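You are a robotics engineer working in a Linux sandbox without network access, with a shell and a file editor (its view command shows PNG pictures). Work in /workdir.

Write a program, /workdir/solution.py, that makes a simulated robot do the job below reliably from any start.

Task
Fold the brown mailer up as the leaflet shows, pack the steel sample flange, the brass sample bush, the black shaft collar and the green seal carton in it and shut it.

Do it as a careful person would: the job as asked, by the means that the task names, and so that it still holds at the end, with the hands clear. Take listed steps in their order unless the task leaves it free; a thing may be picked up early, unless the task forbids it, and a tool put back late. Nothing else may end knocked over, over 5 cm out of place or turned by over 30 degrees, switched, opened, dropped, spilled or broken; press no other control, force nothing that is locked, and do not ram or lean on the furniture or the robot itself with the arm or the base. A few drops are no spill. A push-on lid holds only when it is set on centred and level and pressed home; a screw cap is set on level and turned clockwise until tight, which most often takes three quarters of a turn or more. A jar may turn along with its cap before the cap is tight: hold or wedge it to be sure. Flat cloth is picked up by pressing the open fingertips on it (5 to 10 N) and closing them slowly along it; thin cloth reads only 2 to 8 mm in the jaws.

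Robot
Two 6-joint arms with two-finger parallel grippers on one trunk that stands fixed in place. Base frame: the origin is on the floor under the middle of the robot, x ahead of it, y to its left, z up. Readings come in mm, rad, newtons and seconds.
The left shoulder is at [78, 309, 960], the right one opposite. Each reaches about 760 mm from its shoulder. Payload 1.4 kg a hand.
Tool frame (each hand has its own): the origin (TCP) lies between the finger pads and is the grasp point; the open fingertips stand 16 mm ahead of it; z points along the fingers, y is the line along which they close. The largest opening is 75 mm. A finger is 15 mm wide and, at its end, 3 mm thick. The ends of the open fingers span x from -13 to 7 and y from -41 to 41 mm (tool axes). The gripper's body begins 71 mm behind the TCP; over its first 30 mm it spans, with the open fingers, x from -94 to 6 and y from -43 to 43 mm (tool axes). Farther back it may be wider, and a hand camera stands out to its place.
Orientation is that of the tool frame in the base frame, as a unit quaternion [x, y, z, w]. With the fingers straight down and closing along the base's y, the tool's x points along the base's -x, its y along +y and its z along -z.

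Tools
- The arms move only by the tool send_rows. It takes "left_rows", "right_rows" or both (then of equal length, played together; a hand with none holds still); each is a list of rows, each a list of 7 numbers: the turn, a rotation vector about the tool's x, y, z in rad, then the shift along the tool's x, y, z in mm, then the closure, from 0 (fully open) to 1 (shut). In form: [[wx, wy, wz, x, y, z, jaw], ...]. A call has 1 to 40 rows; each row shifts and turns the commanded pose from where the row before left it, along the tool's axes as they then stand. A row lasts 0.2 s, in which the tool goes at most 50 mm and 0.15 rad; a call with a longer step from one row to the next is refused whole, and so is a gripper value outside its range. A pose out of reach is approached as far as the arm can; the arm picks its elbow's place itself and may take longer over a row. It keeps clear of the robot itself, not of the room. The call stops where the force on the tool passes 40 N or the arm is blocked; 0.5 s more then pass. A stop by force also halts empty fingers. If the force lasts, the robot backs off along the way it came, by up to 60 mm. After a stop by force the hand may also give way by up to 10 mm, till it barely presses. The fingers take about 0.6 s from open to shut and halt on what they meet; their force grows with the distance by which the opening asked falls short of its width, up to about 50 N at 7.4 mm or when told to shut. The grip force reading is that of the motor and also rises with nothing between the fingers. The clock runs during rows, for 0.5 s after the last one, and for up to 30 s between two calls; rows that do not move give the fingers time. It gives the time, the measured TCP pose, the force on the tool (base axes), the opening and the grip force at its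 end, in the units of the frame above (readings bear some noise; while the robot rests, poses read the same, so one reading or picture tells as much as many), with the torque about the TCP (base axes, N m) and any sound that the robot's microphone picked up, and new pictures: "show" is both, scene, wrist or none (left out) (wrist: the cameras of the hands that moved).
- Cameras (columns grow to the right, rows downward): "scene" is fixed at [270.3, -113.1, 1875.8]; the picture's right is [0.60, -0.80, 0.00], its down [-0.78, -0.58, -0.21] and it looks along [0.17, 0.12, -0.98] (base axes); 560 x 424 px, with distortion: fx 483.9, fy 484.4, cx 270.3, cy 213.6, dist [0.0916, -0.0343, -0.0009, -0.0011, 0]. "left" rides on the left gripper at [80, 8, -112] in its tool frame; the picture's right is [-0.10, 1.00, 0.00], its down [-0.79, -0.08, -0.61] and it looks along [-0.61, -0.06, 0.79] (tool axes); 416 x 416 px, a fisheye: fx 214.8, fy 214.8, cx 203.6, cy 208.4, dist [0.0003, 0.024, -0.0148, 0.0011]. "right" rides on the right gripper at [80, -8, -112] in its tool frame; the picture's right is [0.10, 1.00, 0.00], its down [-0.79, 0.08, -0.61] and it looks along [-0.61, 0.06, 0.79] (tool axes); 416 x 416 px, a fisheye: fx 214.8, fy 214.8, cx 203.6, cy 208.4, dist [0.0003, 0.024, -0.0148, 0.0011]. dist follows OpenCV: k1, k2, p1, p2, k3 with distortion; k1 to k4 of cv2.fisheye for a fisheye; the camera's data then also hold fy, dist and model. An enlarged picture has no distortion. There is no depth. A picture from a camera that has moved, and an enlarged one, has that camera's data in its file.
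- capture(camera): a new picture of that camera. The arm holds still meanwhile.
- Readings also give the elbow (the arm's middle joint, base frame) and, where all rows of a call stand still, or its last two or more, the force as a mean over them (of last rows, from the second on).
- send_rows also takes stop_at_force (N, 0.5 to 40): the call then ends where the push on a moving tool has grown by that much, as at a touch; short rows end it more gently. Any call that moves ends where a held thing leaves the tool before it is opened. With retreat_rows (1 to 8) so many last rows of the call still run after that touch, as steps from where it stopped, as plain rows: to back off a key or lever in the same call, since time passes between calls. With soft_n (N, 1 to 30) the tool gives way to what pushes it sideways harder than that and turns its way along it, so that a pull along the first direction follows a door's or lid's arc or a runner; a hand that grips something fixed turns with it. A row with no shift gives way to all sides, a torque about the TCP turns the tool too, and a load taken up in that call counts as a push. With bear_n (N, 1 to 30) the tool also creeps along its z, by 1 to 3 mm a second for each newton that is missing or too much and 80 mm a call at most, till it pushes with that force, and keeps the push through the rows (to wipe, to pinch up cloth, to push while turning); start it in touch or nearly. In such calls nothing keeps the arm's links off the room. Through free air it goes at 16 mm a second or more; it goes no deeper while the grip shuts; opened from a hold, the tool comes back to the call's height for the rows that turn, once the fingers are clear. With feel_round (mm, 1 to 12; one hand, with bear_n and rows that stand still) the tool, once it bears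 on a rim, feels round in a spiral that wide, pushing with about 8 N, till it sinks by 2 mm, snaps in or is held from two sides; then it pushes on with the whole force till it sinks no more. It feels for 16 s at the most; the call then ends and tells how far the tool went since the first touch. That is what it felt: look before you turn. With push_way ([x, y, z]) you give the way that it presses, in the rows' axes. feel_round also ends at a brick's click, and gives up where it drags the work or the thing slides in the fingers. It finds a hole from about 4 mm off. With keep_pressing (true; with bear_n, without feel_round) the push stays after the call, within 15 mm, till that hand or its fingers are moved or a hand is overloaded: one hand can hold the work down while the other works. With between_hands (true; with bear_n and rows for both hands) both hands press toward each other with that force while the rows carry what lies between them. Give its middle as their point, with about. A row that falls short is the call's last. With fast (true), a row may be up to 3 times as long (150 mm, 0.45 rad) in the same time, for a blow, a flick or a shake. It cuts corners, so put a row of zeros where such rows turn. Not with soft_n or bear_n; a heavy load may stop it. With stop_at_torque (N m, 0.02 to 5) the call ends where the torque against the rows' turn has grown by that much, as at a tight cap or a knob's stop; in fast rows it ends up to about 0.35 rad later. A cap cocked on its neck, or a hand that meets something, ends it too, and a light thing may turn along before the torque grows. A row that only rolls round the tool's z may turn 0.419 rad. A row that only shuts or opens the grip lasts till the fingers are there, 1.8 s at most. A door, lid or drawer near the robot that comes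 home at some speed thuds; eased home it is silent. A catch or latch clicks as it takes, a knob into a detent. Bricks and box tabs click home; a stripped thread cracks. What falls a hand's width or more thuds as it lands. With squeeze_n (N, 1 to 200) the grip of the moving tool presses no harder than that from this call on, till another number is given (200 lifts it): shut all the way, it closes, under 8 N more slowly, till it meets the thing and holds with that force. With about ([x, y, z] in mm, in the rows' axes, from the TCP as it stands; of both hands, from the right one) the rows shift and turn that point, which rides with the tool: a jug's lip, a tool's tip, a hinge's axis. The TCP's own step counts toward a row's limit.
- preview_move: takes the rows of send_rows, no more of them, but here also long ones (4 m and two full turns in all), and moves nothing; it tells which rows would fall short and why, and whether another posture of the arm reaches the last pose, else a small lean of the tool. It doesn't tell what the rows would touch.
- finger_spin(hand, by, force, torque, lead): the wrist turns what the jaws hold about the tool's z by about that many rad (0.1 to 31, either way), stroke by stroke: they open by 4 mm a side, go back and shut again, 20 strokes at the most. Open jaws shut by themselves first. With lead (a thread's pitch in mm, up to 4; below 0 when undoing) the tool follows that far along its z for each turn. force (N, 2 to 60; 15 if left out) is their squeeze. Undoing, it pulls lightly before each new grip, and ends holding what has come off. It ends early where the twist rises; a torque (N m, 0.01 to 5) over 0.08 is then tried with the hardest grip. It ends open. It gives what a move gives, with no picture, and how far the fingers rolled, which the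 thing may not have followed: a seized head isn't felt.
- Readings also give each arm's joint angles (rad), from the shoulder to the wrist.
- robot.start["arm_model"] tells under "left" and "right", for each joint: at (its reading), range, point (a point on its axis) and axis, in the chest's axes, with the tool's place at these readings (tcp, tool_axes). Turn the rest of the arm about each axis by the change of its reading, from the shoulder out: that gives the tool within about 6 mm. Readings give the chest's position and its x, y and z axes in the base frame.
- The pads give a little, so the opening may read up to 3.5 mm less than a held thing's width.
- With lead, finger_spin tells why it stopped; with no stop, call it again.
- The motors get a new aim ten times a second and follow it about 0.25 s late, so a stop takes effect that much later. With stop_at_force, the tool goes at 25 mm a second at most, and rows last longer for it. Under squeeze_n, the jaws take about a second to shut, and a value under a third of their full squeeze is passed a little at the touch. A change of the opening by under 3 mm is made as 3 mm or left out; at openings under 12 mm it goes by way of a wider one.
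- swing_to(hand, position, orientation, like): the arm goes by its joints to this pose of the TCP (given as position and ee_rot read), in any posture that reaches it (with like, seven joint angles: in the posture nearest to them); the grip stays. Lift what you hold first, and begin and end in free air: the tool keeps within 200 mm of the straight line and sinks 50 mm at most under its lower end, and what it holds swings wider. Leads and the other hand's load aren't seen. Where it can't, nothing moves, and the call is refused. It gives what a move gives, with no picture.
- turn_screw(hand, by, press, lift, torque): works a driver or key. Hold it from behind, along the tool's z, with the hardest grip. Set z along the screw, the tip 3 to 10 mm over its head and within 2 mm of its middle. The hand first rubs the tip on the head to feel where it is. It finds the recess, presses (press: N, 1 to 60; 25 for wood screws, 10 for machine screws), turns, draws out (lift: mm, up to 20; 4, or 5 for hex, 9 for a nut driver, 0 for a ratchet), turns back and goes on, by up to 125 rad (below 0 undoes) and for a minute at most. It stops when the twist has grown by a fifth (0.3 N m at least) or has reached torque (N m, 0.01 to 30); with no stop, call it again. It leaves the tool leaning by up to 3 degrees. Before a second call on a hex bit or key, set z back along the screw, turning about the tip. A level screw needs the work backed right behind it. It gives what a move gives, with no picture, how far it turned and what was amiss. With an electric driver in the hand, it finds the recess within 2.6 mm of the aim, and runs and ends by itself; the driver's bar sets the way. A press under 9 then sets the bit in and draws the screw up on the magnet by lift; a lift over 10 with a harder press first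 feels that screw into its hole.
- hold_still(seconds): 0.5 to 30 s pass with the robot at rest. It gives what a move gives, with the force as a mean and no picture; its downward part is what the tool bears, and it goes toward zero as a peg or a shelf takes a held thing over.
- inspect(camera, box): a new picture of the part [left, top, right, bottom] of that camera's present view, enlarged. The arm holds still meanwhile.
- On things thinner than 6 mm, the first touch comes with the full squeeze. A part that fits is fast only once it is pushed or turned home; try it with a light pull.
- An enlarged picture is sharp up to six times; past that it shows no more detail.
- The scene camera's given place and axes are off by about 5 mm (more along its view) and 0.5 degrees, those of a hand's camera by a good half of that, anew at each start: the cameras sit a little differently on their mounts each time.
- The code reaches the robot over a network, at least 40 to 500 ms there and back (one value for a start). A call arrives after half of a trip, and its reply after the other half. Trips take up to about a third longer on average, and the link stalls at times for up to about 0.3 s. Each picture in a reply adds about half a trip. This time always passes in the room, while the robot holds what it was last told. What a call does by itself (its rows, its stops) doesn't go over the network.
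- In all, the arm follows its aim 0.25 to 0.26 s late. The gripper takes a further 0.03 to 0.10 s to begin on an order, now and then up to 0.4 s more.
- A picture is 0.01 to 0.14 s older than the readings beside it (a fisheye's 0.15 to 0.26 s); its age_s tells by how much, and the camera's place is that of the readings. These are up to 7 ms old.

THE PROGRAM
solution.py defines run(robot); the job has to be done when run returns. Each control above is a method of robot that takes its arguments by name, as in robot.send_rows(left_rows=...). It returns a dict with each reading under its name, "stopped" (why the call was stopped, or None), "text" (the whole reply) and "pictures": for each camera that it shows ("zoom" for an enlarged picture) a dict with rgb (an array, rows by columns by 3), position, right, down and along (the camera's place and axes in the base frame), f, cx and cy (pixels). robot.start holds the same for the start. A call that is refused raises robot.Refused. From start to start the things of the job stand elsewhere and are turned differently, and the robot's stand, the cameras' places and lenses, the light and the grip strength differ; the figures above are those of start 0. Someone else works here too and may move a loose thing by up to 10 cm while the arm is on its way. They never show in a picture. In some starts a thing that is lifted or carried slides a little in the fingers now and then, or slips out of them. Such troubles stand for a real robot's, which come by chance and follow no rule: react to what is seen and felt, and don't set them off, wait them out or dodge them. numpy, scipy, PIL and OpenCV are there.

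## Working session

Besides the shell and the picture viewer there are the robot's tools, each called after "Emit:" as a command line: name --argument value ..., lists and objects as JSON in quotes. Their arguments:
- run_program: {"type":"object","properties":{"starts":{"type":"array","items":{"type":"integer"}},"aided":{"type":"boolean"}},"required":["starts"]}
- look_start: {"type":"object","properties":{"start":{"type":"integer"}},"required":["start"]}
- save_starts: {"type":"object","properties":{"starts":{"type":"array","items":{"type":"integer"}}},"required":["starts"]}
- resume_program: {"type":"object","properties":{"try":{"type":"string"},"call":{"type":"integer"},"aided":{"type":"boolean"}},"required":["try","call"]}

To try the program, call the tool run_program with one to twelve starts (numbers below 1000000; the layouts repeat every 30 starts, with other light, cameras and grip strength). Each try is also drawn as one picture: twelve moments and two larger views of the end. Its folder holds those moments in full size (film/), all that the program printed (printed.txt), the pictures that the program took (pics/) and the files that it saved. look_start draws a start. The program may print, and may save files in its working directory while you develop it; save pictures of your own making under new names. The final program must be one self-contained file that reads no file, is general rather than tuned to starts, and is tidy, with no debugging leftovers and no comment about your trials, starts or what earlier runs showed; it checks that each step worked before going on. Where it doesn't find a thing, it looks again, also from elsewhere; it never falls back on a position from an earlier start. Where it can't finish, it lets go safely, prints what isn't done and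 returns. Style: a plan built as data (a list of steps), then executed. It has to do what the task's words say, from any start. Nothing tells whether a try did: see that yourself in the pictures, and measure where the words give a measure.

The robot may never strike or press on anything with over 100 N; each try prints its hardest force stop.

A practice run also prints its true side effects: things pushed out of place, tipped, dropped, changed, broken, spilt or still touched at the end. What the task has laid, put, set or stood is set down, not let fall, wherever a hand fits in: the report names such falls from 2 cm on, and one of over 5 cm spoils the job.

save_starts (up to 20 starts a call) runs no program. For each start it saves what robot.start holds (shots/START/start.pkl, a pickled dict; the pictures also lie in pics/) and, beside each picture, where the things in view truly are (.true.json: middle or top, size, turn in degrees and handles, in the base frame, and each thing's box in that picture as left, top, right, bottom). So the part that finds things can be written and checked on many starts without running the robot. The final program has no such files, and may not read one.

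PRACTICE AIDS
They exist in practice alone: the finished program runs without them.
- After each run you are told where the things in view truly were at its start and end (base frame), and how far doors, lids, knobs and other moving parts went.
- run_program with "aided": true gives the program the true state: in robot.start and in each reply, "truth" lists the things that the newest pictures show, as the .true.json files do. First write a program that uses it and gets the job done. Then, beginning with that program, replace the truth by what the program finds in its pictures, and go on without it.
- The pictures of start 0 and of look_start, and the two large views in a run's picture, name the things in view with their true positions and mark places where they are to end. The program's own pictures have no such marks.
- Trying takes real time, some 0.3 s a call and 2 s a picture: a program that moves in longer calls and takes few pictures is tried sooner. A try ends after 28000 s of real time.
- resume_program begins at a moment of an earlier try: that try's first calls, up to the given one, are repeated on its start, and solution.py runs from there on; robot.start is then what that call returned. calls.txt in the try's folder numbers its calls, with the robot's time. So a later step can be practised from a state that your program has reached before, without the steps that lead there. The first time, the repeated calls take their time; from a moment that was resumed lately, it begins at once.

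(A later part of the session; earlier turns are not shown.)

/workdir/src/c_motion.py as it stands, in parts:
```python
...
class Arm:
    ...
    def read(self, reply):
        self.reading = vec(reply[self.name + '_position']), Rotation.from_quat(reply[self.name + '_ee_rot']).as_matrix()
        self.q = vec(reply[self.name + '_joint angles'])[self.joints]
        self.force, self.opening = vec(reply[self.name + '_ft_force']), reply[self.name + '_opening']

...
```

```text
start 47: the program ran to its end; ended at 1047 s after 559 calls; force stops 0; side effects: none; picture: runs/072_start47/film.png
truly, at the start (base frame, mm): brown mailer middle [434.0, 11.0, 721.0], turned -19.0 degrees; steel sample flange middle [416.0, 380.0, 729.0], turned 102.0 degrees; brown mailer inside top [435.0, 14.0, 723.0], turned -19.0 degrees; brass sample bush middle [499.0, 440.0, 730.0], turned -176.0 degrees; black shaft collar middle [355.0, -165.0, 729.0], turned -148.0 degrees; green seal carton middle [691.0, -200.0, 729.0], turned 59.0 degrees; brown mailer left back ear middle [353.0, 121.0, 721.0], turned to 0.0 degrees (shut 90.0, open 0.0); brown mailer left wall top middle [287.0, 60.0, 721.0], turned to -0.0 degrees (shut 90.0, open 0.0); brown mailer left inner wall middle [258.0, 70.0, 721.0], turned to -0.0 degrees (shut 90.0, open 0.0); brown mailer left lid wing middle [387.0, 195.0, 721.0], turned to 0.0 degrees (shut 90.0, open 0.0); brown mailer left outer wall middle [318.0, 50.0, 721.0], turned to -0.0 degrees (shut 90.0, open 0.0); brown mailer back wall middle [460.0, 87.0, 721.0], turned to -0.0 degrees (shut 90.0, open 0.0); brown mailer left front ear middle [302.0, -29.0, 721.0], turned to -0.0 degrees (shut 90.0, open 0.0); brown mailer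 lid middle [485.0, 162.0, 721.0], turned to -0.0 degrees (shut 90.0, open 0.0); brown mailer tuck flap middle [509.0, 233.0, 721.0], turned to -0.0 degrees (shut 90.0, open 0.0); brown mailer front wall middle [409.0, -65.0, 721.0], turned to 0.0 degrees (shut 90.0, open 0.0)
truly, at the end (base frame, mm): brown mailer left wall top middle [409.0, 96.0, 779.0], turned to 92.0 degrees (shut 90.0, open 0.0); brown mailer right wall top middle [403.0, -84.0, 779.0], turned to 91.4 degrees (shut 90.0, open 0.0); brown mailer left lid wing middle [410.0, 87.0, 756.0], turned to 92.4 degrees (shut 90.0, open 0.0); brown mailer left outer wall middle [409.0, 99.0, 751.0], turned to 89.5 degrees (shut 90.0, open 0.0); brown mailer right lid wing middle [404.0, -75.0, 756.0], turned to 92.6 degrees (shut 90.0, open 0.0); brown mailer left inner wall middle [409.0, 92.0, 751.0], turned to 87.3 degrees (shut 90.0, open 0.0); brown mailer right outer wall middle [402.0, -88.0, 751.0], turned to 89.5 degrees (shut 90.0, open 0.0); brown mailer right inner wall middle [403.0, -80.0, 751.0], turned to 87.8 degrees (shut 90.0, open 0.0); brown mailer lid middle [406.0, 6.0, 777.0], turned to 91.4 degrees (shut 90.0, open 0.0); brown mailer front wall middle [354.0, 8.0, 750.0], turned to 89.1 degrees (shut 90.0, open 0.0); brown mailer back wall middle [457.0, 4.0, 751.0], turned to 91.3 degrees (shut 90.0, open 0.0)
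truly, parts that move: brown mailer left back ear turns from 90 (shut) to 0 (open) degrees: 0 at the start, -14.7 to 161.2 on the way, 89.5 at the end; brown mailer left wall top turns from 90 (shut) to 0 (open) degrees: -0 at the start, -0 to 98.5 on the way, 92 at the end; brown mailer left inner wall turns from 90 (shut) to 0 (open) degrees: -0 at the start, -0 to 109.4 on the way, 87.3 at the end; brown mailer left lid wing turns from 90 (shut) to 0 (open) degrees: 0 at the start, -2.7 to 170.5 on the way, 92.4 at the end; brown mailer left outer wall turns from 90 (shut) to 0 (open) degrees: -0 at the start, -0 to 90.5 on the way, 89.5 at the end; brown mailer back wall turns from 90 (shut) to 0 (open) degrees: -0 at the start, -0 to 143.2 on the way, 91.3 at the end; brown mailer left front ear turns from 90 (shut) to 0 (open) degrees: -0 at the start, -12.7 to 161 on the way, 89.4 at the end; brown mailer lid turns from 90 (shut) to 0 (open) degrees: -0 at the start, -16.9 to 91.4 on the way, 91.4 at the end
The mailer is folded, packed and shut.

start 48: the program ran to its end; ended at 971 s after 576 calls; force stops 0; side effects: none; picture: runs/072_start48/film.png
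truly, at the start (base frame, mm): brown mailer middle [342.0, -94.0, 721.0], turned -82.0 degrees; steel sample flange middle [280.0, 221.0, 729.0], turned 166.0 degrees; brown mailer inside top [346.0, -93.0, 723.0], turned -82.0 degrees; brass sample bush middle [354.0, 233.0, 730.0], turned -38.0 degrees; black shaft collar middle [445.0, -372.0, 729.0], turned 124.0 degrees; green seal carton middle [354.0, -369.0, 729.0], turned 108.0 degrees; brown mailer left wall top middle [320.0, 60.0, 721.0], turned to -0.0 degrees (shut 90.0, open 0.0); brown mailer left outer wall middle [324.0, 28.0, 721.0], turned to -0.0 degrees (shut 90.0, open 0.0); brown mailer left front ear middle [248.0, 6.0, 721.0], turned to -0.0 degrees (shut 90.0, open 0.0); brown mailer left inner wall middle [315.0, 91.0, 721.0], turned to -0.0 degrees (shut 90.0, open 0.0); brown mailer left back ear middle [404.0, 29.0, 721.0], turned to 0.0 degrees (shut 90.0, open 0.0); brown mailer front wall middle [263.0, -105.0, 721.0], turned to 0.0 degrees (shut 90.0, open 0.0); brown mailer back wall middle [422.0, -82.0, 721.0], turned to -0.0 degrees (shut 90.0, open 0.0); brown mailer left lid wing middle [485.0, 32.0, 721.0], turned to 0.0 degrees (shut 90.0, open 0.0); brown mailer right front ear middle [280.0, -216.0, 721.0], turned to -0.0 degrees (shut 90.0, open 0.0); brown mailer right wall top middle [365.0, -247.0, 721.0], turned to -0.0 degrees (shut 90.0, open 0.0)
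truly, at the end (base frame, mm): brown mailer right wall top middle [422.0, -84.0, 779.0], turned to 91.3 degrees (shut 90.0, open 0.0); brown mailer left wall top middle [432.0, 96.0, 779.0], turned to 91.9 degrees (shut 90.0, open 0.0); brown mailer left lid wing middle [432.0, 86.0, 756.0], turned to 93.7 degrees (shut 90.0, open 0.0); brown mailer right lid wing middle [424.0, -76.0, 756.0], turned to 91.9 degrees (shut 90.0, open 0.0); brown mailer right outer wall middle [422.0, -88.0, 751.0], turned to 89.5 degrees (shut 90.0, open 0.0); brown mailer left outer wall middle [432.0, 99.0, 751.0], turned to 89.5 degrees (shut 90.0, open 0.0); brown mailer right inner wall middle [423.0, -81.0, 751.0], turned to 87.9 degrees (shut 90.0, open 0.0); brown mailer left inner wall middle [432.0, 92.0, 751.0], turned to 87.3 degrees (shut 90.0, open 0.0); brown mailer lid middle [427.0, 6.0, 777.0], turned to 91.4 degrees (shut 90.0, open 0.0); brown mailer front wall middle [375.0, 8.0, 750.0], turned to 89.1 degrees (shut 90.0, open 0.0); brown mailer back wall middle [478.0, 3.0, 751.0], turned to 91.3 degrees (shut 90.0, open 0.0); leaflet middle [763.0, 55.0, 853.0], turned -97.0 degrees
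truly, parts that move: brown mailer left wall top turns from 90 (shut) to 0 (open) degrees: -0 at the start, -0.1 to 98.8 on the way, 91.9 at the end; brown mailer left outer wall turns from 90 (shut) to 0 (open) degrees: -0 at the start, -0 to 90.5 on the way, 89.5 at the end; brown mailer left front ear turns from 90 (shut) to 0 (open) degrees: -0 at the start, -12.6 to 161.4 on the way, 89.4 at the end; brown mailer left inner wall turns from 90 (shut) to 0 (open) degrees: -0 at the start, -0 to 109.9 on the way, 87.3 at the end; brown mailer left back ear turns from 90 (shut) to 0 (open) degrees: 0 at the start, -12.2 to 162.1 on the way, 89.5 at the end; brown mailer front wall turns from 90 (shut) to 0 (open) degrees: 0 at the start, 0 to 142.5 on the way, 89.1 at the end; brown mailer back wall turns from 90 (shut) to 0 (open) degrees: -0 at the start, -0.1 to 142 on the way, 91.3 at the end; brown mailer left lid wing turns from 90 (shut) to 0 (open) degrees: 0 at the start, -2.7 to 172 on the way, 93.7 at the end
The mailer is folded, packed and shut.

start 54: the program ran to its end; ended at 215 s after 126 calls; force stops 0; side effects: sample box is still touched; sample box left inner is still touched; picture: runs/072_start54/film.png
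truly, at the start (base frame, mm): brown mailer middle [473.0, -49.0, 721.0], turned -91.0 degrees; steel sample flange middle [593.0, 198.0, 729.0], turned -28.0 degrees; brown mailer inside top [477.0, -49.0, 723.0], turned -91.0 degrees; brass sample bush middle [677.0, 139.0, 730.0], turned -61.0 degrees; black shaft collar middle [437.0, -379.0, 729.0], turned -39.0 degrees; green seal carton middle [636.0, -343.0, 729.0], turned -45.0 degrees; brown mailer right inner wall middle [470.0, -236.0, 721.0], turned to -0.0 degrees (shut 90.0, open 0.0); brown mailer right wall top middle [470.0, -204.0, 721.0], turned to -0.0 degrees (shut 90.0, open 0.0); brown mailer right front ear middle [392.0, -161.0, 721.0], turned to -0.0 degrees (shut 90.0, open 0.0); brown mailer right outer wall middle [471.0, -172.0, 721.0], turned to -0.0 degrees (shut 90.0, open 0.0); brown mailer right back ear middle [550.0, -163.0, 721.0], turned to 0.0 degrees (shut 90.0, open 0.0); brown mailer front wall middle [392.0, -48.0, 721.0], turned to 0.0 degrees (shut 90.0, open 0.0); brown mailer back wall middle [553.0, -50.0, 721.0], turned to -0.0 degrees (shut 90.0, open 0.0); brown mailer right lid wing middle [631.0, -155.0, 721.0], turned to 0.0 degrees (shut 90.0, open 0.0); brown mailer lid middle [632.0, -52.0, 721.0], turned to -0.0 degrees (shut 90.0, open 0.0); brown mailer left front ear middle [395.0, 64.0, 721.0], turned to -0.0 degrees (shut 90.0, open 0.0)
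truly, at the end (base frame, mm): brown mailer middle [306.0, -110.0, 868.0], turned 4.0 degrees; steel sample flange middle [486.0, 460.0, 729.0], turned -40.0 degrees; brown mailer inside top [305.0, -106.0, 870.0], turned 4.0 degrees; brass sample bush middle [564.0, 462.0, 730.0], turned -71.0 degrees; green seal carton middle [576.0, -451.0, 729.0], turned -65.0 degrees; brown mailer right outer wall middle [417.0, -102.0, 920.0], turned to 0.0 degrees (shut 90.0, open 0.0); brown mailer right lid wing middle [389.0, 56.0, 910.0], turned to 0.1 degrees (shut 90.0, open 0.0); brown mailer right wall top middle [446.0, -100.0, 934.0], turned to 0.1 degrees (shut 90.0, open 0.0); brown mailer right front ear middle [414.0, -181.0, 915.0], turned to 0.1 degrees (shut 90.0, open 0.0); brown mailer right back ear middle [402.0, -24.0, 917.0], turned to 0.1 degrees (shut 90.0, open 0.0); brown mailer right inner wall middle [474.0, -98.0, 948.0], turned to 0.0 degrees (shut 90.0, open 0.0); brown mailer tuck flap middle [292.0, 124.0, 863.0], turned to 0.0 degrees (shut 90.0, open 0.0); brown mailer front wall middle [313.0, -190.0, 867.0], turned to 0.1 degrees (shut 90.0, open 0.0); brown mailer lid middle [296.0, 49.0, 866.0], turned to -1.9 degrees (shut 90.0, open 0.0); brown mailer back wall middle [300.0, -29.0, 869.0], turned to -2.3 degrees (shut 90.0, open 0.0); brown mailer left lid wing middle [203.0, 43.0, 822.0], turned to 0.2 degrees (shut 90.0, open 0.0)
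truly, parts that move: brown mailer right inner wall turns from 90 (shut) to 0 (open) degrees: -0 at the start, -0 to -0 on the way, 0 at the end; brown mailer right wall top turns from 90 (shut) to 0 (open) degrees: -0 at the start, -0 to 0.1 on the way, 0.1 at the end; brown mailer right front ear turns from 90 (shut) to 0 (open) degrees: -0 at the start, -0 to 0.1 on the way, 0.1 at the end; brown mailer right outer wall turns from 90 (shut) to 0 (open) degrees: -0 at the start, -0 to -0 on the way, 0 at the end; brown mailer right back ear turns from 90 (shut) to 0 (open) degrees: 0 at the start, 0 to 0.1 on the way, 0.1 at the end; brown mailer front wall turns from 90 (shut) to 0 (open) degrees: 0 at the start, 0 to 0.1 on the way, 0.1 at the end; brown mailer back wall turns from 90 (shut) to 0 (open) degrees: -0 at the start, -2.4 to -0 on the way, -2.3 at the end; brown mailer right lid wing turns from 90 (shut) to 0 (open) degrees: 0 at the start, 0 to 0.1 on the way, 0.1 at the end
Could not bring the blank to the work place: the blank is not found.
Could not bring the blank to the work place: the blank is not found.
Could not bring the blank to the work place: the blank is not found.
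Could not bring the blank to the work place: the blank is not found.

start 57: the program ran to its end; ended at 585 s after 268 calls; force stops 0; side effects: none; picture: runs/072_start57/film.png
truly, at the start (base frame, mm): brown mailer middle [396.0, 22.0, 721.0], turned 65.0 degrees; steel sample flange middle [309.0, 255.0, 729.0], turned 63.0 degrees; brown mailer inside top [392.0, 24.0, 723.0], turned 65.0 degrees; brass sample bush middle [511.0, 339.0, 730.0], turned 103.0 degrees; black shaft collar middle [335.0, -333.0, 729.0], turned 163.0 degrees; green seal carton middle [541.0, -326.0, 729.0], turned -6.0 degrees; brown mailer left inner wall middle [317.0, -147.0, 721.0], turned to -0.0 degrees (shut 90.0, open 0.0); brown mailer left wall top middle [331.0, -118.0, 721.0], turned to -0.0 degrees (shut 90.0, open 0.0); brown mailer left outer wall middle [344.0, -89.0, 721.0], turned to -0.0 degrees (shut 90.0, open 0.0); brown mailer left back ear middle [277.0, -46.0, 721.0], turned to 0.0 degrees (shut 90.0, open 0.0); brown mailer left front ear middle [420.0, -113.0, 721.0], turned to -0.0 degrees (shut 90.0, open 0.0); brown mailer left lid wing middle [207.0, -4.0, 721.0], turned to 0.0 degrees (shut 90.0, open 0.0); brown mailer right lid wing middle [294.0, 183.0, 721.0], turned to 0.0 degrees (shut 90.0, open 0.0); brown mailer right back ear middle [371.0, 157.0, 721.0], turned to 0.0 degrees (shut 90.0, open 0.0); brown mailer lid middle [251.0, 89.0, 721.0], turned to -0.0 degrees (shut 90.0, open 0.0); brown mailer back wall middle [323.0, 56.0, 721.0], turned to -0.0 degrees (shut 90.0, open 0.0)
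truly, at the end (base frame, mm): brown mailer middle [406.0, -73.0, 721.0], turned 1.0 degrees; steel sample flange middle [478.0, 459.0, 729.0], turned 98.0 degrees; brown mailer inside top [406.0, -69.0, 723.0], turned 1.0 degrees; brass sample bush middle [396.0, 456.0, 730.0], turned 93.0 degrees; black shaft collar middle [559.0, -454.0, 729.0], turned 159.0 degrees; brown mailer tuck flap middle [405.0, 4.0, 903.0], turned to 0.1 degrees (shut 90.0, open 0.0); brown mailer front wall middle [408.0, -120.0, 750.0], turned to 97.3 degrees (shut 90.0, open 0.0); brown mailer lid middle [405.0, -7.0, 829.0], turned to -2.0 degrees (shut 90.0, open 0.0); brown mailer left front ear middle [302.0, -138.0, 751.0], turned to -43.7 degrees (shut 90.0, open 0.0); brown mailer left lid wing middle [302.0, -9.0, 829.0], turned to 0.5 degrees (shut 90.0, open 0.0); brown mailer back wall middle [405.0, -18.0, 750.0], turned to 83.4 degrees (shut 90.0, open 0.0); brown mailer right front ear middle [514.0, -133.0, 751.0], turned to -43.7 degrees (shut 90.0, open 0.0); brown mailer right lid wing middle [508.0, -5.0, 829.0], turned to 1.5 degrees (shut 90.0, open 0.0); brown mailer left outer wall middle [284.0, -75.0, 722.0], turned to 0.1 degrees (shut 90.0, open 0.0); brown mailer left back ear middle [293.0, -20.0, 749.0], turned to -1.1 degrees (shut 90.0, open 0.0); brown mailer left wall top middle [252.0, -76.0, 722.0], turned to -0.1 degrees (shut 90.0, open 0.0)
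truly, parts that move: brown mailer left inner wall turns from 90 (shut) to 0 (open) degrees: -0 at the start, -0 to -0 on the way, -0 at the end; brown mailer left wall top turns from 90 (shut) to 0 (open) degrees: -0 at the start, -0.1 to -0 on the way, -0.1 at the end; brown mailer left outer wall turns from 90 (shut) to 0 (open) degrees: -0 at the start, -0 to 0.3 on the way, 0.1 at the end; brown mailer left back ear turns from 90 (shut) to 0 (open) degrees: 0 at the start, -14.9 to 0.8 on the way, -1.1 at the end; brown mailer left front ear turns from 90 (shut) to 0 (open) degrees: -0 at the start, -76.4 to 0.1 on the way, -43.7 at the end; brown mailer left lid wing turns from 90 (shut) to 0 (open) degrees: 0 at the start, 0 to 0.7 on the way, 0.5 at the end; brown mailer right lid wing turns from 90 (shut) to 0 (open) degrees: 0 at the start, -0.1 to 1.7 on the way, 1.5 at the end; brown mailer right back ear turns from 90 (shut) to 0 (open) degrees: 0 at the start, -14.9 to 0.6 on the way, -1.1 at the end
Could not fold the back wall up: the front panel stands at 78 degrees only.
Could not fold the front wall up: the front panel stands at 123 degrees only.
Could not fold the back wall up: the front panel stands at 75 degrees only.
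Could not fold the back wall up: the front panel stands at 77 degrees only.

start 31: the program ran to its end; ended at 1076 s after 582 calls; force stops 0; side effects: none; picture: runs/072_start31/film.png
truly, at the start (base frame, mm): brown mailer middle [448.0, 155.0, 721.0], turned -68.0 degrees; steel sample flange middle [526.0, 396.0, 729.0], turned -168.0 degrees; brown mailer inside top [452.0, 156.0, 723.0], turned -68.0 degrees; brass sample bush middle [623.0, 416.0, 730.0], turned -5.0 degrees; black shaft collar middle [577.0, -61.0, 729.0], turned -105.0 degrees; green seal carton middle [663.0, -325.0, 729.0], turned -59.0 degrees; brown mailer right front ear middle [417.0, 21.0, 721.0], turned to -0.0 degrees (shut 90.0, open 0.0); brown mailer front wall middle [374.0, 125.0, 721.0], turned to 0.0 degrees (shut 90.0, open 0.0); brown mailer right outer wall middle [494.0, 41.0, 721.0], turned to -0.0 degrees (shut 90.0, open 0.0); brown mailer right wall top middle [506.0, 11.0, 721.0], turned to -0.0 degrees (shut 90.0, open 0.0); brown mailer right inner wall middle [518.0, -18.0, 721.0], turned to -0.0 degrees (shut 90.0, open 0.0); brown mailer left front ear middle [333.0, 229.0, 721.0], turned to -0.0 degrees (shut 90.0, open 0.0); brown mailer right back ear middle [564.0, 80.0, 721.0], turned to 0.0 degrees (shut 90.0, open 0.0); brown mailer left inner wall middle [378.0, 327.0, 721.0], turned to -0.0 degrees (shut 90.0, open 0.0); brown mailer left outer wall middle [402.0, 268.0, 721.0], turned to -0.0 degrees (shut 90.0, open 0.0); brown mailer back wall middle [523.0, 185.0, 721.0], turned to -0.0 degrees (shut 90.0, open 0.0)
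truly, at the end (base frame, mm): brown mailer right wall top middle [405.0, -91.0, 779.0], turned to 91.7 degrees (shut 90.0, open 0.0); brown mailer left wall top middle [414.0, 90.0, 779.0], turned to 91.5 degrees (shut 90.0, open 0.0); brown mailer right lid wing middle [406.0, -81.0, 756.0], turned to 93.2 degrees (shut 90.0, open 0.0); brown mailer left lid wing middle [415.0, 80.0, 756.0], turned to 92.9 degrees (shut 90.0, open 0.0); brown mailer right outer wall middle [405.0, -94.0, 751.0], turned to 89.5 degrees (shut 90.0, open 0.0); brown mailer right inner wall middle [405.0, -87.0, 751.0], turned to 87.6 degrees (shut 90.0, open 0.0); brown mailer left outer wall middle [414.0, 93.0, 751.0], turned to 89.5 degrees (shut 90.0, open 0.0); brown mailer left inner wall middle [414.0, 86.0, 751.0], turned to 87.8 degrees (shut 90.0, open 0.0); brown mailer lid middle [410.0, -1.0, 777.0], turned to 91.4 degrees (shut 90.0, open 0.0); brown mailer front wall middle [358.0, 2.0, 750.0], turned to 89.1 degrees (shut 90.0, open 0.0); brown mailer back wall middle [460.0, -3.0, 751.0], turned to 91.3 degrees (shut 90.0, open 0.0)
truly, parts that move: brown mailer right front ear turns from 90 (shut) to 0 (open) degrees: -0 at the start, -16.7 to 161.7 on the way, 89.4 at the end; brown mailer front wall turns from 90 (shut) to 0 (open) degrees: 0 at the start, 0 to 143.9 on the way, 89.1 at the end; brown mailer right outer wall turns from 90 (shut) to 0 (open) degrees: -0 at the start, -0 to 90.6 on the way, 89.5 at the end; brown mailer right wall top turns from 90 (shut) to 0 (open) degrees: -0 at the start, -0 to 94.7 on the way, 91.7 at the end; brown mailer right inner wall turns from 90 (shut) to 0 (open) degrees: -0 at the start, -0 to 111.9 on the way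, 87.6 at the end; brown mailer left front ear turns from 90 (shut) to 0 (open) degrees: -0 at the start, -16.7 to 160.5 on the way, 89.4 at the end; brown mailer right back ear turns from 90 (shut) to 0 (open) degrees: 0 at the start, -14.7 to 166.4 on the way, 89.4 at the end; brown mailer left inner wall turns from 90 (shut) to 0 (open) degrees: -0 at the start, -0 to 108.6 on the way, 87.8 at the end
The mailer is folded, packed and shut.

start 32: the program ran to its end; ended at 1076 s after 604 calls; force stops 0; side effects: none; picture: runs/072_start32/film.png
truly, at the start (base frame, mm): brown mailer middle [393.0, 41.0, 721.0], turned -120.0 degrees; steel sample flange middle [593.0, 308.0, 729.0], turned 70.0 degrees; brown mailer inside top [397.0, 39.0, 723.0], turned -120.0 degrees; brass sample bush middle [451.0, 365.0, 730.0], turned 139.0 degrees; black shaft collar middle [622.0, -182.0, 729.0], turned 102.0 degrees; green seal carton middle [464.0, -298.0, 729.0], turned -83.0 degrees; brown mailer right wall top middle [317.0, -93.0, 721.0], turned to -0.0 degrees (shut 90.0, open 0.0); brown mailer right outer wall middle [333.0, -65.0, 721.0], turned to -0.0 degrees (shut 90.0, open 0.0); brown mailer right inner wall middle [301.0, -120.0, 721.0], turned to -0.0 degrees (shut 90.0, open 0.0); brown mailer right back ear middle [406.0, -95.0, 721.0], turned to 0.0 degrees (shut 90.0, open 0.0); brown mailer right front ear middle [269.0, -17.0, 721.0], turned to -0.0 degrees (shut 90.0, open 0.0); brown mailer right lid wing middle [481.0, -127.0, 721.0], turned to 0.0 degrees (shut 90.0, open 0.0); brown mailer back wall middle [464.0, 1.0, 721.0], turned to -0.0 degrees (shut 90.0, open 0.0); brown mailer front wall middle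 [324.0, 81.0, 721.0], turned to 0.0 degrees (shut 90.0, open 0.0); brown mailer lid middle [532.0, -38.0, 721.0], turned to -0.0 degrees (shut 90.0, open 0.0); brown mailer left outer wall middle [454.0, 148.0, 721.0], turned to -0.0 degrees (shut 90.0, open 0.0)
truly, at the end (base frame, mm): brown mailer right wall top middle [414.0, -89.0, 779.0], turned to 91.1 degrees (shut 90.0, open 0.0); brown mailer left wall top middle [421.0, 91.0, 779.0], turned to 91.6 degrees (shut 90.0, open 0.0); brown mailer right lid wing middle [415.0, -80.0, 756.0], turned to 91.7 degrees (shut 90.0, open 0.0); brown mailer right outer wall middle [413.0, -92.0, 751.0], turned to 89.5 degrees (shut 90.0, open 0.0); brown mailer right inner wall middle [414.0, -85.0, 751.0], turned to 88.2 degrees (shut 90.0, open 0.0); brown mailer left lid wing middle [421.0, 82.0, 756.0], turned to 94.2 degrees (shut 90.0, open 0.0); brown mailer left outer wall middle [421.0, 95.0, 751.0], turned to 89.5 degrees (shut 90.0, open 0.0); brown mailer left inner wall middle [421.0, 88.0, 751.0], turned to 87.7 degrees (shut 90.0, open 0.0); brown mailer lid middle [417.0, 1.0, 777.0], turned to 91.4 degrees (shut 90.0, open 0.0); brown mailer front wall middle [365.0, 3.0, 750.0], turned to 89.2 degrees (shut 90.0, open 0.0); brown mailer back wall middle [468.0, -1.0, 751.0], turned to 91.3 degrees (shut 90.0, open 0.0)
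truly, parts that move: brown mailer right wall top turns from 90 (shut) to 0 (open) degrees: -0 at the start, -0 to 97.2 on the way, 91.1 at the end; brown mailer right outer wall turns from 90 (shut) to 0 (open) degrees: -0 at the start, -0 to 90.6 on the way, 89.5 at the end; brown mailer right inner wall turns from 90 (shut) to 0 (open) degrees: -0 at the start, -0 to 109.4 on the way, 88.2 at the end; brown mailer right back ear turns from 90 (shut) to 0 (open) degrees: 0 at the start, -13.2 to 165.2 on the way, 89.4 at the end; brown mailer right front ear turns from 90 (shut) to 0 (open) degrees: -0 at the start, -13.8 to 161.9 on the way, 89.4 at the end; brown mailer right lid wing turns from 90 (shut) to 0 (open) degrees: 0 at the start, -3.1 to 169.3 on the way, 91.7 at the end; brown mailer back wall turns from 90 (shut) to 0 (open) degrees: -0 at the start, -0 to 142.5 on the way, 91.3 at the end; brown mailer front wall turns from 90 (shut) to 0 (open) degrees: 0 at the start, 0 to 143 on the way, 89.2 at the end
Could not clear the left of the table: the steel sample flange is not in the fingers.
Could not pack the steel sample flange: the steel sample flange is not in the fingers.
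The mailer is folded, packed and shut.
```

```bash
cd /workdir && awk '/6 bring/{f=1} f' runs/072_start54/log.txt | cut -c1-170 | head -40; echo ------; awk '/ 7 fold the front/{f=1} f' runs/072_start57/log.txt | cut -c1-170 | head -62
```

```text
== c94 t168 6 bring the blank to the work place
c98 R 95,3,72 e-1,-2,-1 F-0,-0,1 L -95,2,72 e-1,0,-1 F-1,-1,-0
c99 R 95,4,10 e-1,-1,-1 F-1,0,2 L -94,1,10 e0,-0,-1 F-0,-1,2
c100 R 48,-114,0 e4,-12,-3 F1,5,8 L -151,-114,-1 e-6,-8,-4 F2,3,8 @365,0,-92,0
c101 R 48,-113,62 e-0,1,1 F0,0,-1 L -151,-113,59 e0,1,0 F-0,-1,-1
c105 R 84,-1,73 e-0,-2,-0 F-0,0,1 L -84,89,71 e0,0,-2 F-1,-1,0
c106 R 84,0,12 e-0,-1,1 F-0,1,0 L -84,89,11 e0,-0,-0 F-0,-0,2
c107 R 91,38,-3 e15,-57,-6 F6,-10,19 L -91,14,1 e-7,21,-2 F-2,5,6 @372,-9,-74,0
c108 R 93,36,57 e2,-2,-1 F1,0,-2 L -91,15,60 e-1,1,-1 F1,1,-1 @378,-11,-74,2
c109 R 107,26,180 e-1,8,0 F0,-2,-3 @310,-114,7,24
TROUBLE Trouble('the blank is not found')
== c111 t202 6 stand clear
c112 R 107,26,182 e-0,7,2 F-1,2,-2
c113 R 107,25,182 e0,6,2 F1,-0,-2
== c113 t205 6 bring the blank to the work place
c114 R 107,24,183 e-0,5,3 F0,1,-1 @308,-113,6,25
TROUBLE Trouble('the blank is not found')
== c116 t208 6 stand clear
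c117 R 108,24,183 e1,5,3 F1,-0,-1
c118 R 108,23,183 e1,5,3 F-1,2,-0 @308,-111,5,25
== c118 t210 6 bring the blank to the work place
TROUBLE Trouble('the blank is not found')
== c121 t211 6 stand clear
c123 @306,-110,4,25
== c123 t214 6 bring the blank to the work place
TROUBLE Trouble('the blank is not found')
== c126 t215 enough
------
== c134 t269 7 fold the front wall up
c135 L 27,32,84 e2,-0,1 F-2,1,0
c136 L 24,30,15 e-1,-2,1 F-1,1,1
c137 L 20,32,-3 e-5,-0,-6 F-1,1,18
c138 R 23,-115,69 e-2,1,-1 F-2,-0,0
c139 R 24,-116,16 e-1,0,2 F1,0,1
c140 R 23,-116,-0 e-2,-0,-0 F-1,-0,4
c141 R 21,-107,-0 e-1,-1,0 F-3,-13,4 L 20,29,-2 e-5,-3,-5 F0,5,18
c142 R 19,-88,40 e-2,-12,-11 F1,-12,5 L 20,31,-1 e-5,-1,-4 F-2,7,18 fw=45 @408,-41,1,0
c143 R 16,-136,50 e-3,-3,0 F3,1,-0 L 19,33,-2 e-6,1,-5 F-0,3,17 fw=18
c144 R 24,-151,58 e-1,-1,-2 F-0,-0,-1
c145 R 23,-130,10 e-2,-2,-2 F1,-0,1
c146 R 24,-103,3 e-1,-0,-1 F3,-2,-1
c147 R 25,-80,37 e0,0,4 F2,-5,-3 L 20,32,-1 e-5,-0,-4 F1,2,19 fw=51 @408,-40,1,2
c148 R 24,-46,44 e-1,3,-0 F3,-5,-2 L 20,31,-1 e-5,-1,-4 F1,1,16 fw=98 @408,-40,1,0
c149 R 23,-23,27 e-2,-4,-3 F-0,-6,5 L 19,32,-2 e-6,-0,-5 F-0,2,18 lfe=-3 rfe=-3 fw=136
c150 R 21,-22,22 e-2,1,-5 F2,-3,14 L 20,30,50 e1,-1,1 F2,-1,-2 lfe=-11 rfe=-11 fw=142
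c151 L 10,200,90 e-0,0,-0 F2,1,-1
   look c153 err 0,-1,0.0 fw 143(142) rfe 13(-12) lfe -14(-12)
== c153 t309 8 fold the back wall up
c154 L 9,267,69 e-1,-0,-1 F-1,1,0 lfe=-13 rfe=-13
c155 L 10,266,16 e0,-2,2 F-1,1,2
c156 L 9,266,-2 e-1,-2,-2 F1,1,4
c157 L 10,258,-2 e0,3,0 F-1,8,3 R 23,-23,21 e-2,2,-6 F1,-5,14 lfe=-16 rfe=-16
c158 L 12,241,80 e2,-0,0 F-2,6,-0 R 23,-22,21 e-2,2,-7 F2,-5,12 lid=14 bw=12 fw=145 fl=4
c159 L 13,207,123 e3,-7,-2 F0,4,1 R 23,-22,21 e-2,2,-7 F1,-4,13 lid=35
c160 L 14,279,133 e1,2,-0 F2,-0,1 lfe=-19 bw=-0 rfe=-19 fl=0
c161 L 10,300,68 e-0,0,-2 F-3,-2,2 lid=9
   look c163 err -2,-2,0.3 rfe 15(-20) bw -0(-0) lid 9(9) fl -0(0)
c164 L 10,300,67 e-0,-0,-3 F2,1,-1
c165 L 13,226,10 e3,1,-1 F1,3,-2 lid=16
c166 L 10,151,146 e-0,1,-1 F1,1,-2 R 25,-21,20 e-2,3,-7 F2,-1,12 lfe=-22 lid=33 bw=34 rfe=-22 fl=3
c167 R 26,-21,20 e-2,3,-7 F2,-2,13 bw=92
c168 L 9,131,25 e-1,1,-1 F-2,0,2 lid=15 bw=41
c169 L 11,64,46 e1,-6,6 F-1,2,-2 R 26,-21,20 e-2,4,-7 F2,-3,12 bw=77
c170 L 9,44,42 e-1,1,-2 F1,4,-1 R 26,-21,20 e-2,3,-7 F3,-3,14 lfe=-24 bw=103 rfe=-24
c171 L 7,27,29 e-3,8,-1 F-2,8,7 R 25,-21,19 e-2,3,-8 F1,-3,12 lid=1 bw=133 fl=0
c172 L 7,26,27 e-3,7,-2 F-2,9,8 R 25,-21,19 e-2,3,-8 F1,-3,13 lid=-2
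c173 L 3,23,23 e-7,7,-4 F-1,7,15 lbe=-6 rbe=-6 lid=-9 bw=139
c175 L 3,186,84 e-1,1,-1 F-1,-1,-1 lbe=-14 lfe=-27 rbe=-1 lid=-1 bw=84 rfe=-27 fw=148
c176 R 28,-185,88 e2,0,3 F-1,1,0 lbe=-1 lfe=-13 rfe=-13 fw=88 @404,-27,1,0
   look c179 err 1,-1,-0.3 fw 78(88) bw 83(82) lid -4(-1)
TROUBLE Trouble('the front panel stands at 78 degrees only')
== c179 t377 8 stand clear
   look c183 err 1,-0,-0.3 fw 81(88) bw 82(82) lid -2(-1)
== c183 t382 7 fold the front wall up
c184 L 28,32,84 e3,-0,1 F-2,1,0 lid=2 bw=92 @408,-44,-2,0
c185 L 25,32,15 e0,0,1 F-2,1,1 bw=84 @407,-49,-3,0
c186 L 20,34,-5 e-5,2,-8 F-0,-1,16
c187 R 26,-150,58 e1,-0,-2 F-2,1,0
c188 R 25,-128,9 e-0,-0,-3 F-0,-1,1
c189 R 23,-104,3 e-2,-1,-1 F2,-1,-1
c190 R 24,-60,50 e-1,8,8 F2,-2,-1 L 19,33,-4 e-6,1,-7 F-1,1,14 fw=103 @409,-46,-2,8
c191 R 23,-40,45 e-2,2,1 F1,-3,1 L 19,34,-5 e-6,2,-8 F-1,1,16 bw=89 fw=133 @408,-45,-2,12
c192 R 28,-34,29 e3,-14,-1 F-1,-10,6 L 20,34,-5 e-5,2,-8 F-2,-0,16 lfe=-18 rfe=-18 fw=145 @410,-47,0,0
c193 R 27,-34,27 e2,-15,-3 F-2,-9,8 L 19,32,-4 e-6,0,-7 F-2,1,16 lfe=-23 rfe=-23
c194 R 27,-33,24 e0,1,-3 F2,-2,14 L 12,36,41 e-7,4,-5 F-1,2,-1 rfe=-29 fw=149
c195 L 7,202,89 e-3,2,-1 F-0,0,-1 lfe=-31 bw=84
   look c197 err -1,-1,-0.1 fw 123(149) rfe -5(-32) lfe 30(-32)
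TROUBLE Trouble('the front panel stands at 123 degrees only')
== c197 t409 7 stand clear
c198 R 27,-4,35 e4,8,12 F-2,-1,2 op22 lfe=-17 rfe=-17 fw=141 @412,-38,2,0
```

View /workdir/runs/072_start54/film.png

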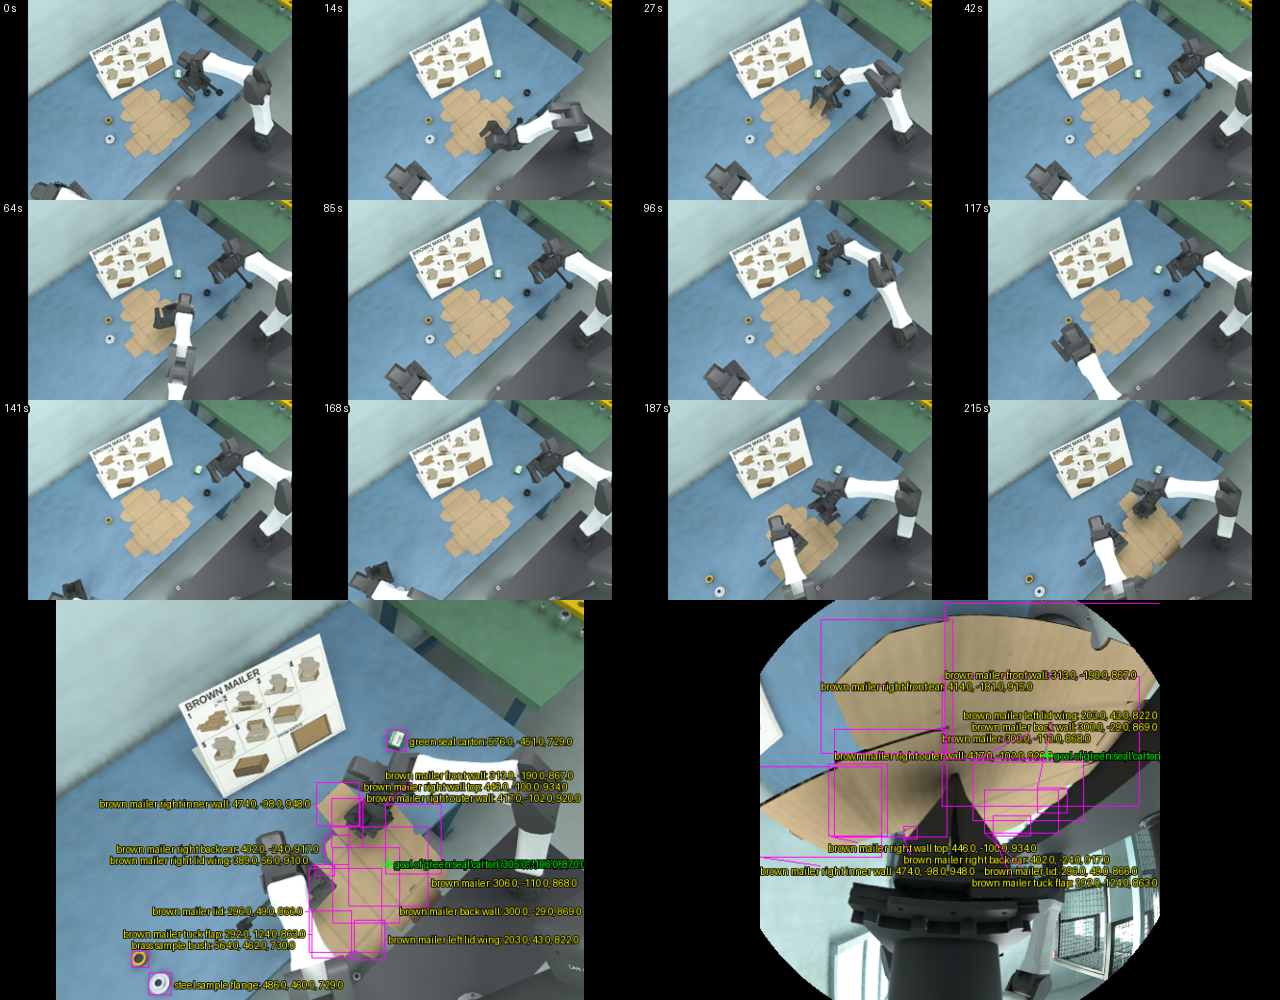

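```bash
cd /workdir && cat > dev/needs.py <<'E'
import re,glob,sys,collections
import numpy as np
T=collections.defaultdict(list)
for d in sorted(sum([glob.glob('/workdir/runs/%s*'%r) for r in sys.argv[1:]],[])):
    t=open(d+'/log.txt').read()
    for part in re.split(r'(?m)^== ',t):
        m=re.match(r'c\d+ t\d+ (\d+) (.*)',part)
        if not m or 'stand clear' in m[2] or int(m[1])<7 or 16<=int(m[1])<=19: continue
        L=re.findall(r'look c\d+ err \S+(.*)',part)
        for k,l in enumerate(L[::-1]):
            for n,a,b in re.findall(r'(\w+) (-?\d+)\((-?\d+)\)',l):
                if n[-1]!='e': T[int(m[1]),k,n].append((int(a),int(b)))
for k in sorted(T):
    x=np.array(T[k])
    if len(x)>12: print(k,len(x),'seen',*np.percentile(x[:,0],(0,5,50,100)).round(),'true',*np.percentile(x[:,1],(0,50,100)).round())
E
python3 dev/needs.py 063 069 072; grep -n "need(" src/*.py | sed 's/ \+/ /g' | cut -c1-70; grep -h TROUBLE runs/063*/log.txt runs/069*/log.txt runs/072*/log.txt | sort | uniq -c | cut -c1-140
```

```text
(7, 0, 'fw') 37 seen 123.0 136.0 141.0 173.0 true 138.0 140.0 161.0
(8, 0, 'bw') 36 seen 82.0 82.0 83.0 85.0 true 80.0 82.0 84.0
(8, 0, 'fw') 36 seen 75.0 78.0 90.0 95.0 true 83.0 85.0 97.0
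(8, 0, 'lid') 36 seen -6.0 -5.0 -3.0 2.0 true -2.0 -1.0 0.0
(8, 1, 'bw') 34 seen -1.0 -1.0 -1.0 0.0 true 0.0 0.0 0.0
(8, 1, 'fl') 34 seen 0.0 0.0 0.0 0.0 true 0.0 0.0 1.0
(8, 1, 'lid') 34 seen 9.0 9.0 9.0 11.0 true 8.0 9.0 36.0
(10, 0, 'bw') 33 seen 62.0 63.0 65.0 71.0 true 63.0 65.0 72.0
(10, 1, 'fw') 34 seen 83.0 84.0 88.0 89.0 true 84.0 87.0 88.0
(11, 0, 'bw') 33 seen 63.0 64.0 66.0 68.0 true 64.0 66.0 69.0
(11, 1, 'fw') 33 seen 88.0 88.0 89.0 89.0 true 88.0 88.0 88.0
(11, 2, 'fw') 33 seen 84.0 84.0 86.0 88.0 true 83.0 85.0 87.0
(12, 0, 'bw') 33 seen 64.0 64.0 66.0 69.0 true 65.0 67.0 70.0
(12, 0, 'lo') 33 seen 39.0 40.0 41.0 42.0 true 41.0 87.0 90.0
(12, 1, 'fw') 33 seen 89.0 89.0 90.0 90.0 true 88.0 89.0 90.0
(13, 0, 'bw') 34 seen 65.0 66.0 67.0 70.0 true 66.0 68.0 70.0
(13, 0, 'ro') 34 seen 1.0 40.0 41.0 43.0 true 1.0 89.0 90.0
(13, 1, 'fw') 34 seen 88.0 88.0 88.0 89.0 true 87.0 88.0 88.0
(13, 2, 'fw') 34 seen 84.0 84.0 86.0 88.0 true 83.0 85.0 88.0
(14, 1, 'bw') 20 seen 90.0 90.0 92.0 93.0 true 67.0 69.0 91.0
(14, 1, 'ro') 32 seen 35.0 39.0 41.0 44.0 true 41.0 42.0 89.0
(14, 2, 'bw') 35 seen 67.0 89.0 92.0 93.0 true 67.0 71.0 93.0
(14, 2, 'lid') 32 seen -6.0 -6.0 -5.0 -2.0 true -6.0 -5.0 -1.0
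(14, 3, 'bw') 32 seen 65.0 66.0 68.0 70.0 true 66.0 68.0 70.0
(20, 0, 'lid') 32 seen -2.0 -2.0 -1.0 0.0 true -1.0 0.0 1.0
(20, 0, 'lw') 32 seen 108.0 108.0 110.0 114.0 true 92.0 93.0 95.0
(20, 1, 'lid') 32 seen -3.0 -3.0 -2.0 -1.0 true -5.0 -2.0 0.0
(20, 1, 'lw') 32 seen 33.0 34.0 37.0 42.0 true 47.0 48.0 48.0
(20, 2, 'fw') 32 seen 88.0 88.0 89.0 89.0 true 88.0 88.0 88.0
(20, 3, 'fw') 32 seen 90.0 90.0 90.0 90.0 true 89.0 89.0 89.0
(21, 0, 'lid') 32 seen -2.0 -2.0 -1.0 0.0 true -2.0 0.0 1.0
(21, 0, 'rw') 32 seen 87.0 90.0 104.0 112.0 true 92.0 93.0 95.0
(21, 1, 'lid') 32 seen -3.0 -3.0 -2.0 0.0 true -4.0 -1.0 1.0
(21, 1, 'rw') 32 seen 35.0 36.0 40.0 59.0 true 47.0 48.0 49.0
(21, 2, 'fw') 32 seen 88.0 89.0 89.0 90.0 true 88.0 88.0 89.0
(21, 3, 'fw') 32 seen 89.0 89.0 90.0 90.0 true 89.0 89.0 89.0
(22, 0, 'fl') 32 seen 37.0 38.0 39.0 41.0 true 38.0 39.0 41.0
(22, 0, 'lid') 32 seen -2.0 -2.0 0.0 2.0 true -2.0 0.0 2.0
(22, 1, 'lid') 32 seen -2.0 -2.0 -1.0 0.0 true -2.0 0.0 1.0
(23, 0, 'fl') 36 seen 39.0 47.0 100.0 107.0 true 40.0 98.0 102.0
(23, 0, 'lid') 36 seen -1.0 50.0 78.0 86.0 true 0.0 79.0 91.0
(23, 1, 'fl') 32 seen 35.0 38.0 112.0 114.0 true 36.0 110.0 115.0
(23, 1, 'lid') 32 seen -1.0 -0.0 48.0 51.0 true -1.0 48.0 52.0
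(23, 2, 'fl') 20 seen 105.0 106.0 108.0 110.0 true 106.0 108.0 111.0
(23, 2, 'lid') 20 seen 26.0 28.0 30.0 35.0 true 26.0 30.0 36.0
(23, 3, 'fl') 20 seen 37.0 37.0 39.0 41.0 true 38.0 39.0 40.0
(23, 3, 'lid') 20 seen -2.0 -1.0 0.0 1.0 true -2.0 0.0 2.0
(24, 0, 'fl') 20 seen 84.0 85.0 87.0 90.0 true 88.0 88.0 88.0
(24, 0, 'lid') 20 seen 83.0 83.0 85.0 87.0 true 91.0 91.0 91.0
src/d_job.py:41: def need(self, name, least):
src/e_fold.py:80: job.need('front', 125)
src/e_fold.py:126: job.need('front', 80)
src/e_fold.py:127: job.need('back', 65)
src/e_fold.py:261: job.need(side + ' outer', 32)
src/e_fold.py:282: job.need('back', 82)
src/e_fold.py:364: job.need(side + ' outer', 22)
src/g_shut.py:25: job.need(name, 30)
src/g_shut.py:50: job.need(name, 84)
src/g_shut.py:71: job.need('flap', 26)
src/g_shut.py:100: job.need('flap', path[-1][1] - 16)
src/g_shut.py:135: job.need('flap', 82)
src/g_shut.py:148: job.need('lid', 78)
      1 TROUBLE Trouble('a move was stopped: stopped in row 1 (right hand): the held thing left the tool; the commanded pose is now the meas
      1 TROUBLE Trouble('a move was stopped: stopped in row 3 (left hand): the held thing left the tool; the commanded pose is now the measu
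      1 TROUBLE Trouble('a move was stopped: stopped in row 5 (right hand): the held thing left the tool; the commanded pose is now the meas
      1 TROUBLE Trouble('a move was stopped: stopped in row 6 (left hand): the held thing left the tool; the commanded pose is now the measu
      4 TROUBLE Trouble('the black shaft collar is not in the fingers')
      4 TROUBLE Trouble('the blank does not follow the hands')
      4 TROUBLE Trouble('the blank is not found')
      2 TROUBLE Trouble('the brass sample bush is not in the fingers')
      7 TROUBLE Trouble('the card does not give way as it should')
      1 TROUBLE Trouble('the front panel stands at 123 degrees only')
      1 TROUBLE Trouble('the front panel stands at 75 degrees only')
      1 TROUBLE Trouble('the front panel stands at 77 degrees only')
      1 TROUBLE Trouble('the front panel stands at 78 degrees only')
      1 TROUBLE Trouble('the green seal carton is not in the fingers')
      1 TROUBLE Trouble('the lid panel stands at 50 degrees only')
      1 TROUBLE Trouble('the right outer panel stands at 1 degrees only')
      6 TROUBLE Trouble('the steel sample flange is not in the fingers')
      2 TROUBLE Trouble('the tab has not clicked')
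```

```bash
cd /workdir && for d in runs/072*; do echo "$(basename $d) $(awk '/6 bring/{f=1} / 7 fold/{f=0} f' $d/log.txt | grep -o '@[-0-9,]*' | tr '\n' ' ') | max lag $(awk '/6 bring/{f=1} / 7 fold/{f=0} f' $d/log.txt | grep -o ' e[-0-9]*,[-0-9]*' | tr -d ' e' | awk -F, '{d=sqrt($1*$1+$2*$2); if(d>m)m=d} END{printf "%.0f",m}')"; done
```

```text
072_start31 @368,-13,-68,0 @386,-32,-27,0 @404,-41,-6,0 @409,-45,-2,0  | max lag 12
072_start32 @375,-1,-68,0 @373,-1,-69,0 @383,-28,-34,0 @406,-36,0,0  | max lag 24
072_start42 @390,29,-139,0 @372,9,-97,0 @380,-35,-42,0 @398,-39,-17,0 @399,-47,-6,0 @402,-48,-5,0  | max lag 21
072_start43 @367,10,-116,0 @361,-13,-62,0 @377,-31,-26,0 @398,-40,-1,0  | max lag 23
072_start44 @349,-12,-86,0 @353,-33,-48,0 @381,-49,-4,0 @398,-52,-2,0  | max lag 28
072_start45 @377,25,-117,0 @378,-6,-68,0 @394,-28,-32,0 @406,-41,-8,0 @410,-43,-5,0 @416,-47,-1,0  | max lag 16
072_start46 @422,-34,38,0 @410,-51,16,0 @407,-49,0,0  | max lag 25
072_start47 @394,-41,-17,0 @400,-43,-10,0 @408,-47,0,0  | max lag 21
072_start48 @374,-15,-81,0 @390,-34,-35,0 @415,-40,-4,0  | max lag 9
072_start51 @374,16,-102,0 @376,-21,-52,0 @397,-33,-21,0 @408,-42,-5,0  | max lag 20
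072_start54 @365,0,-92,0 @372,-9,-74,0 @378,-11,-74,2 @310,-114,7,24 @308,-113,6,25 @308,-111,5,25 @306,-110,4,25  | max lag 59
072_start57 @440,-11,65,0 @421,-49,17,0 @419,-49,16,0 @412,-44,6,0 @409,-43,2,0  | max lag 11
```

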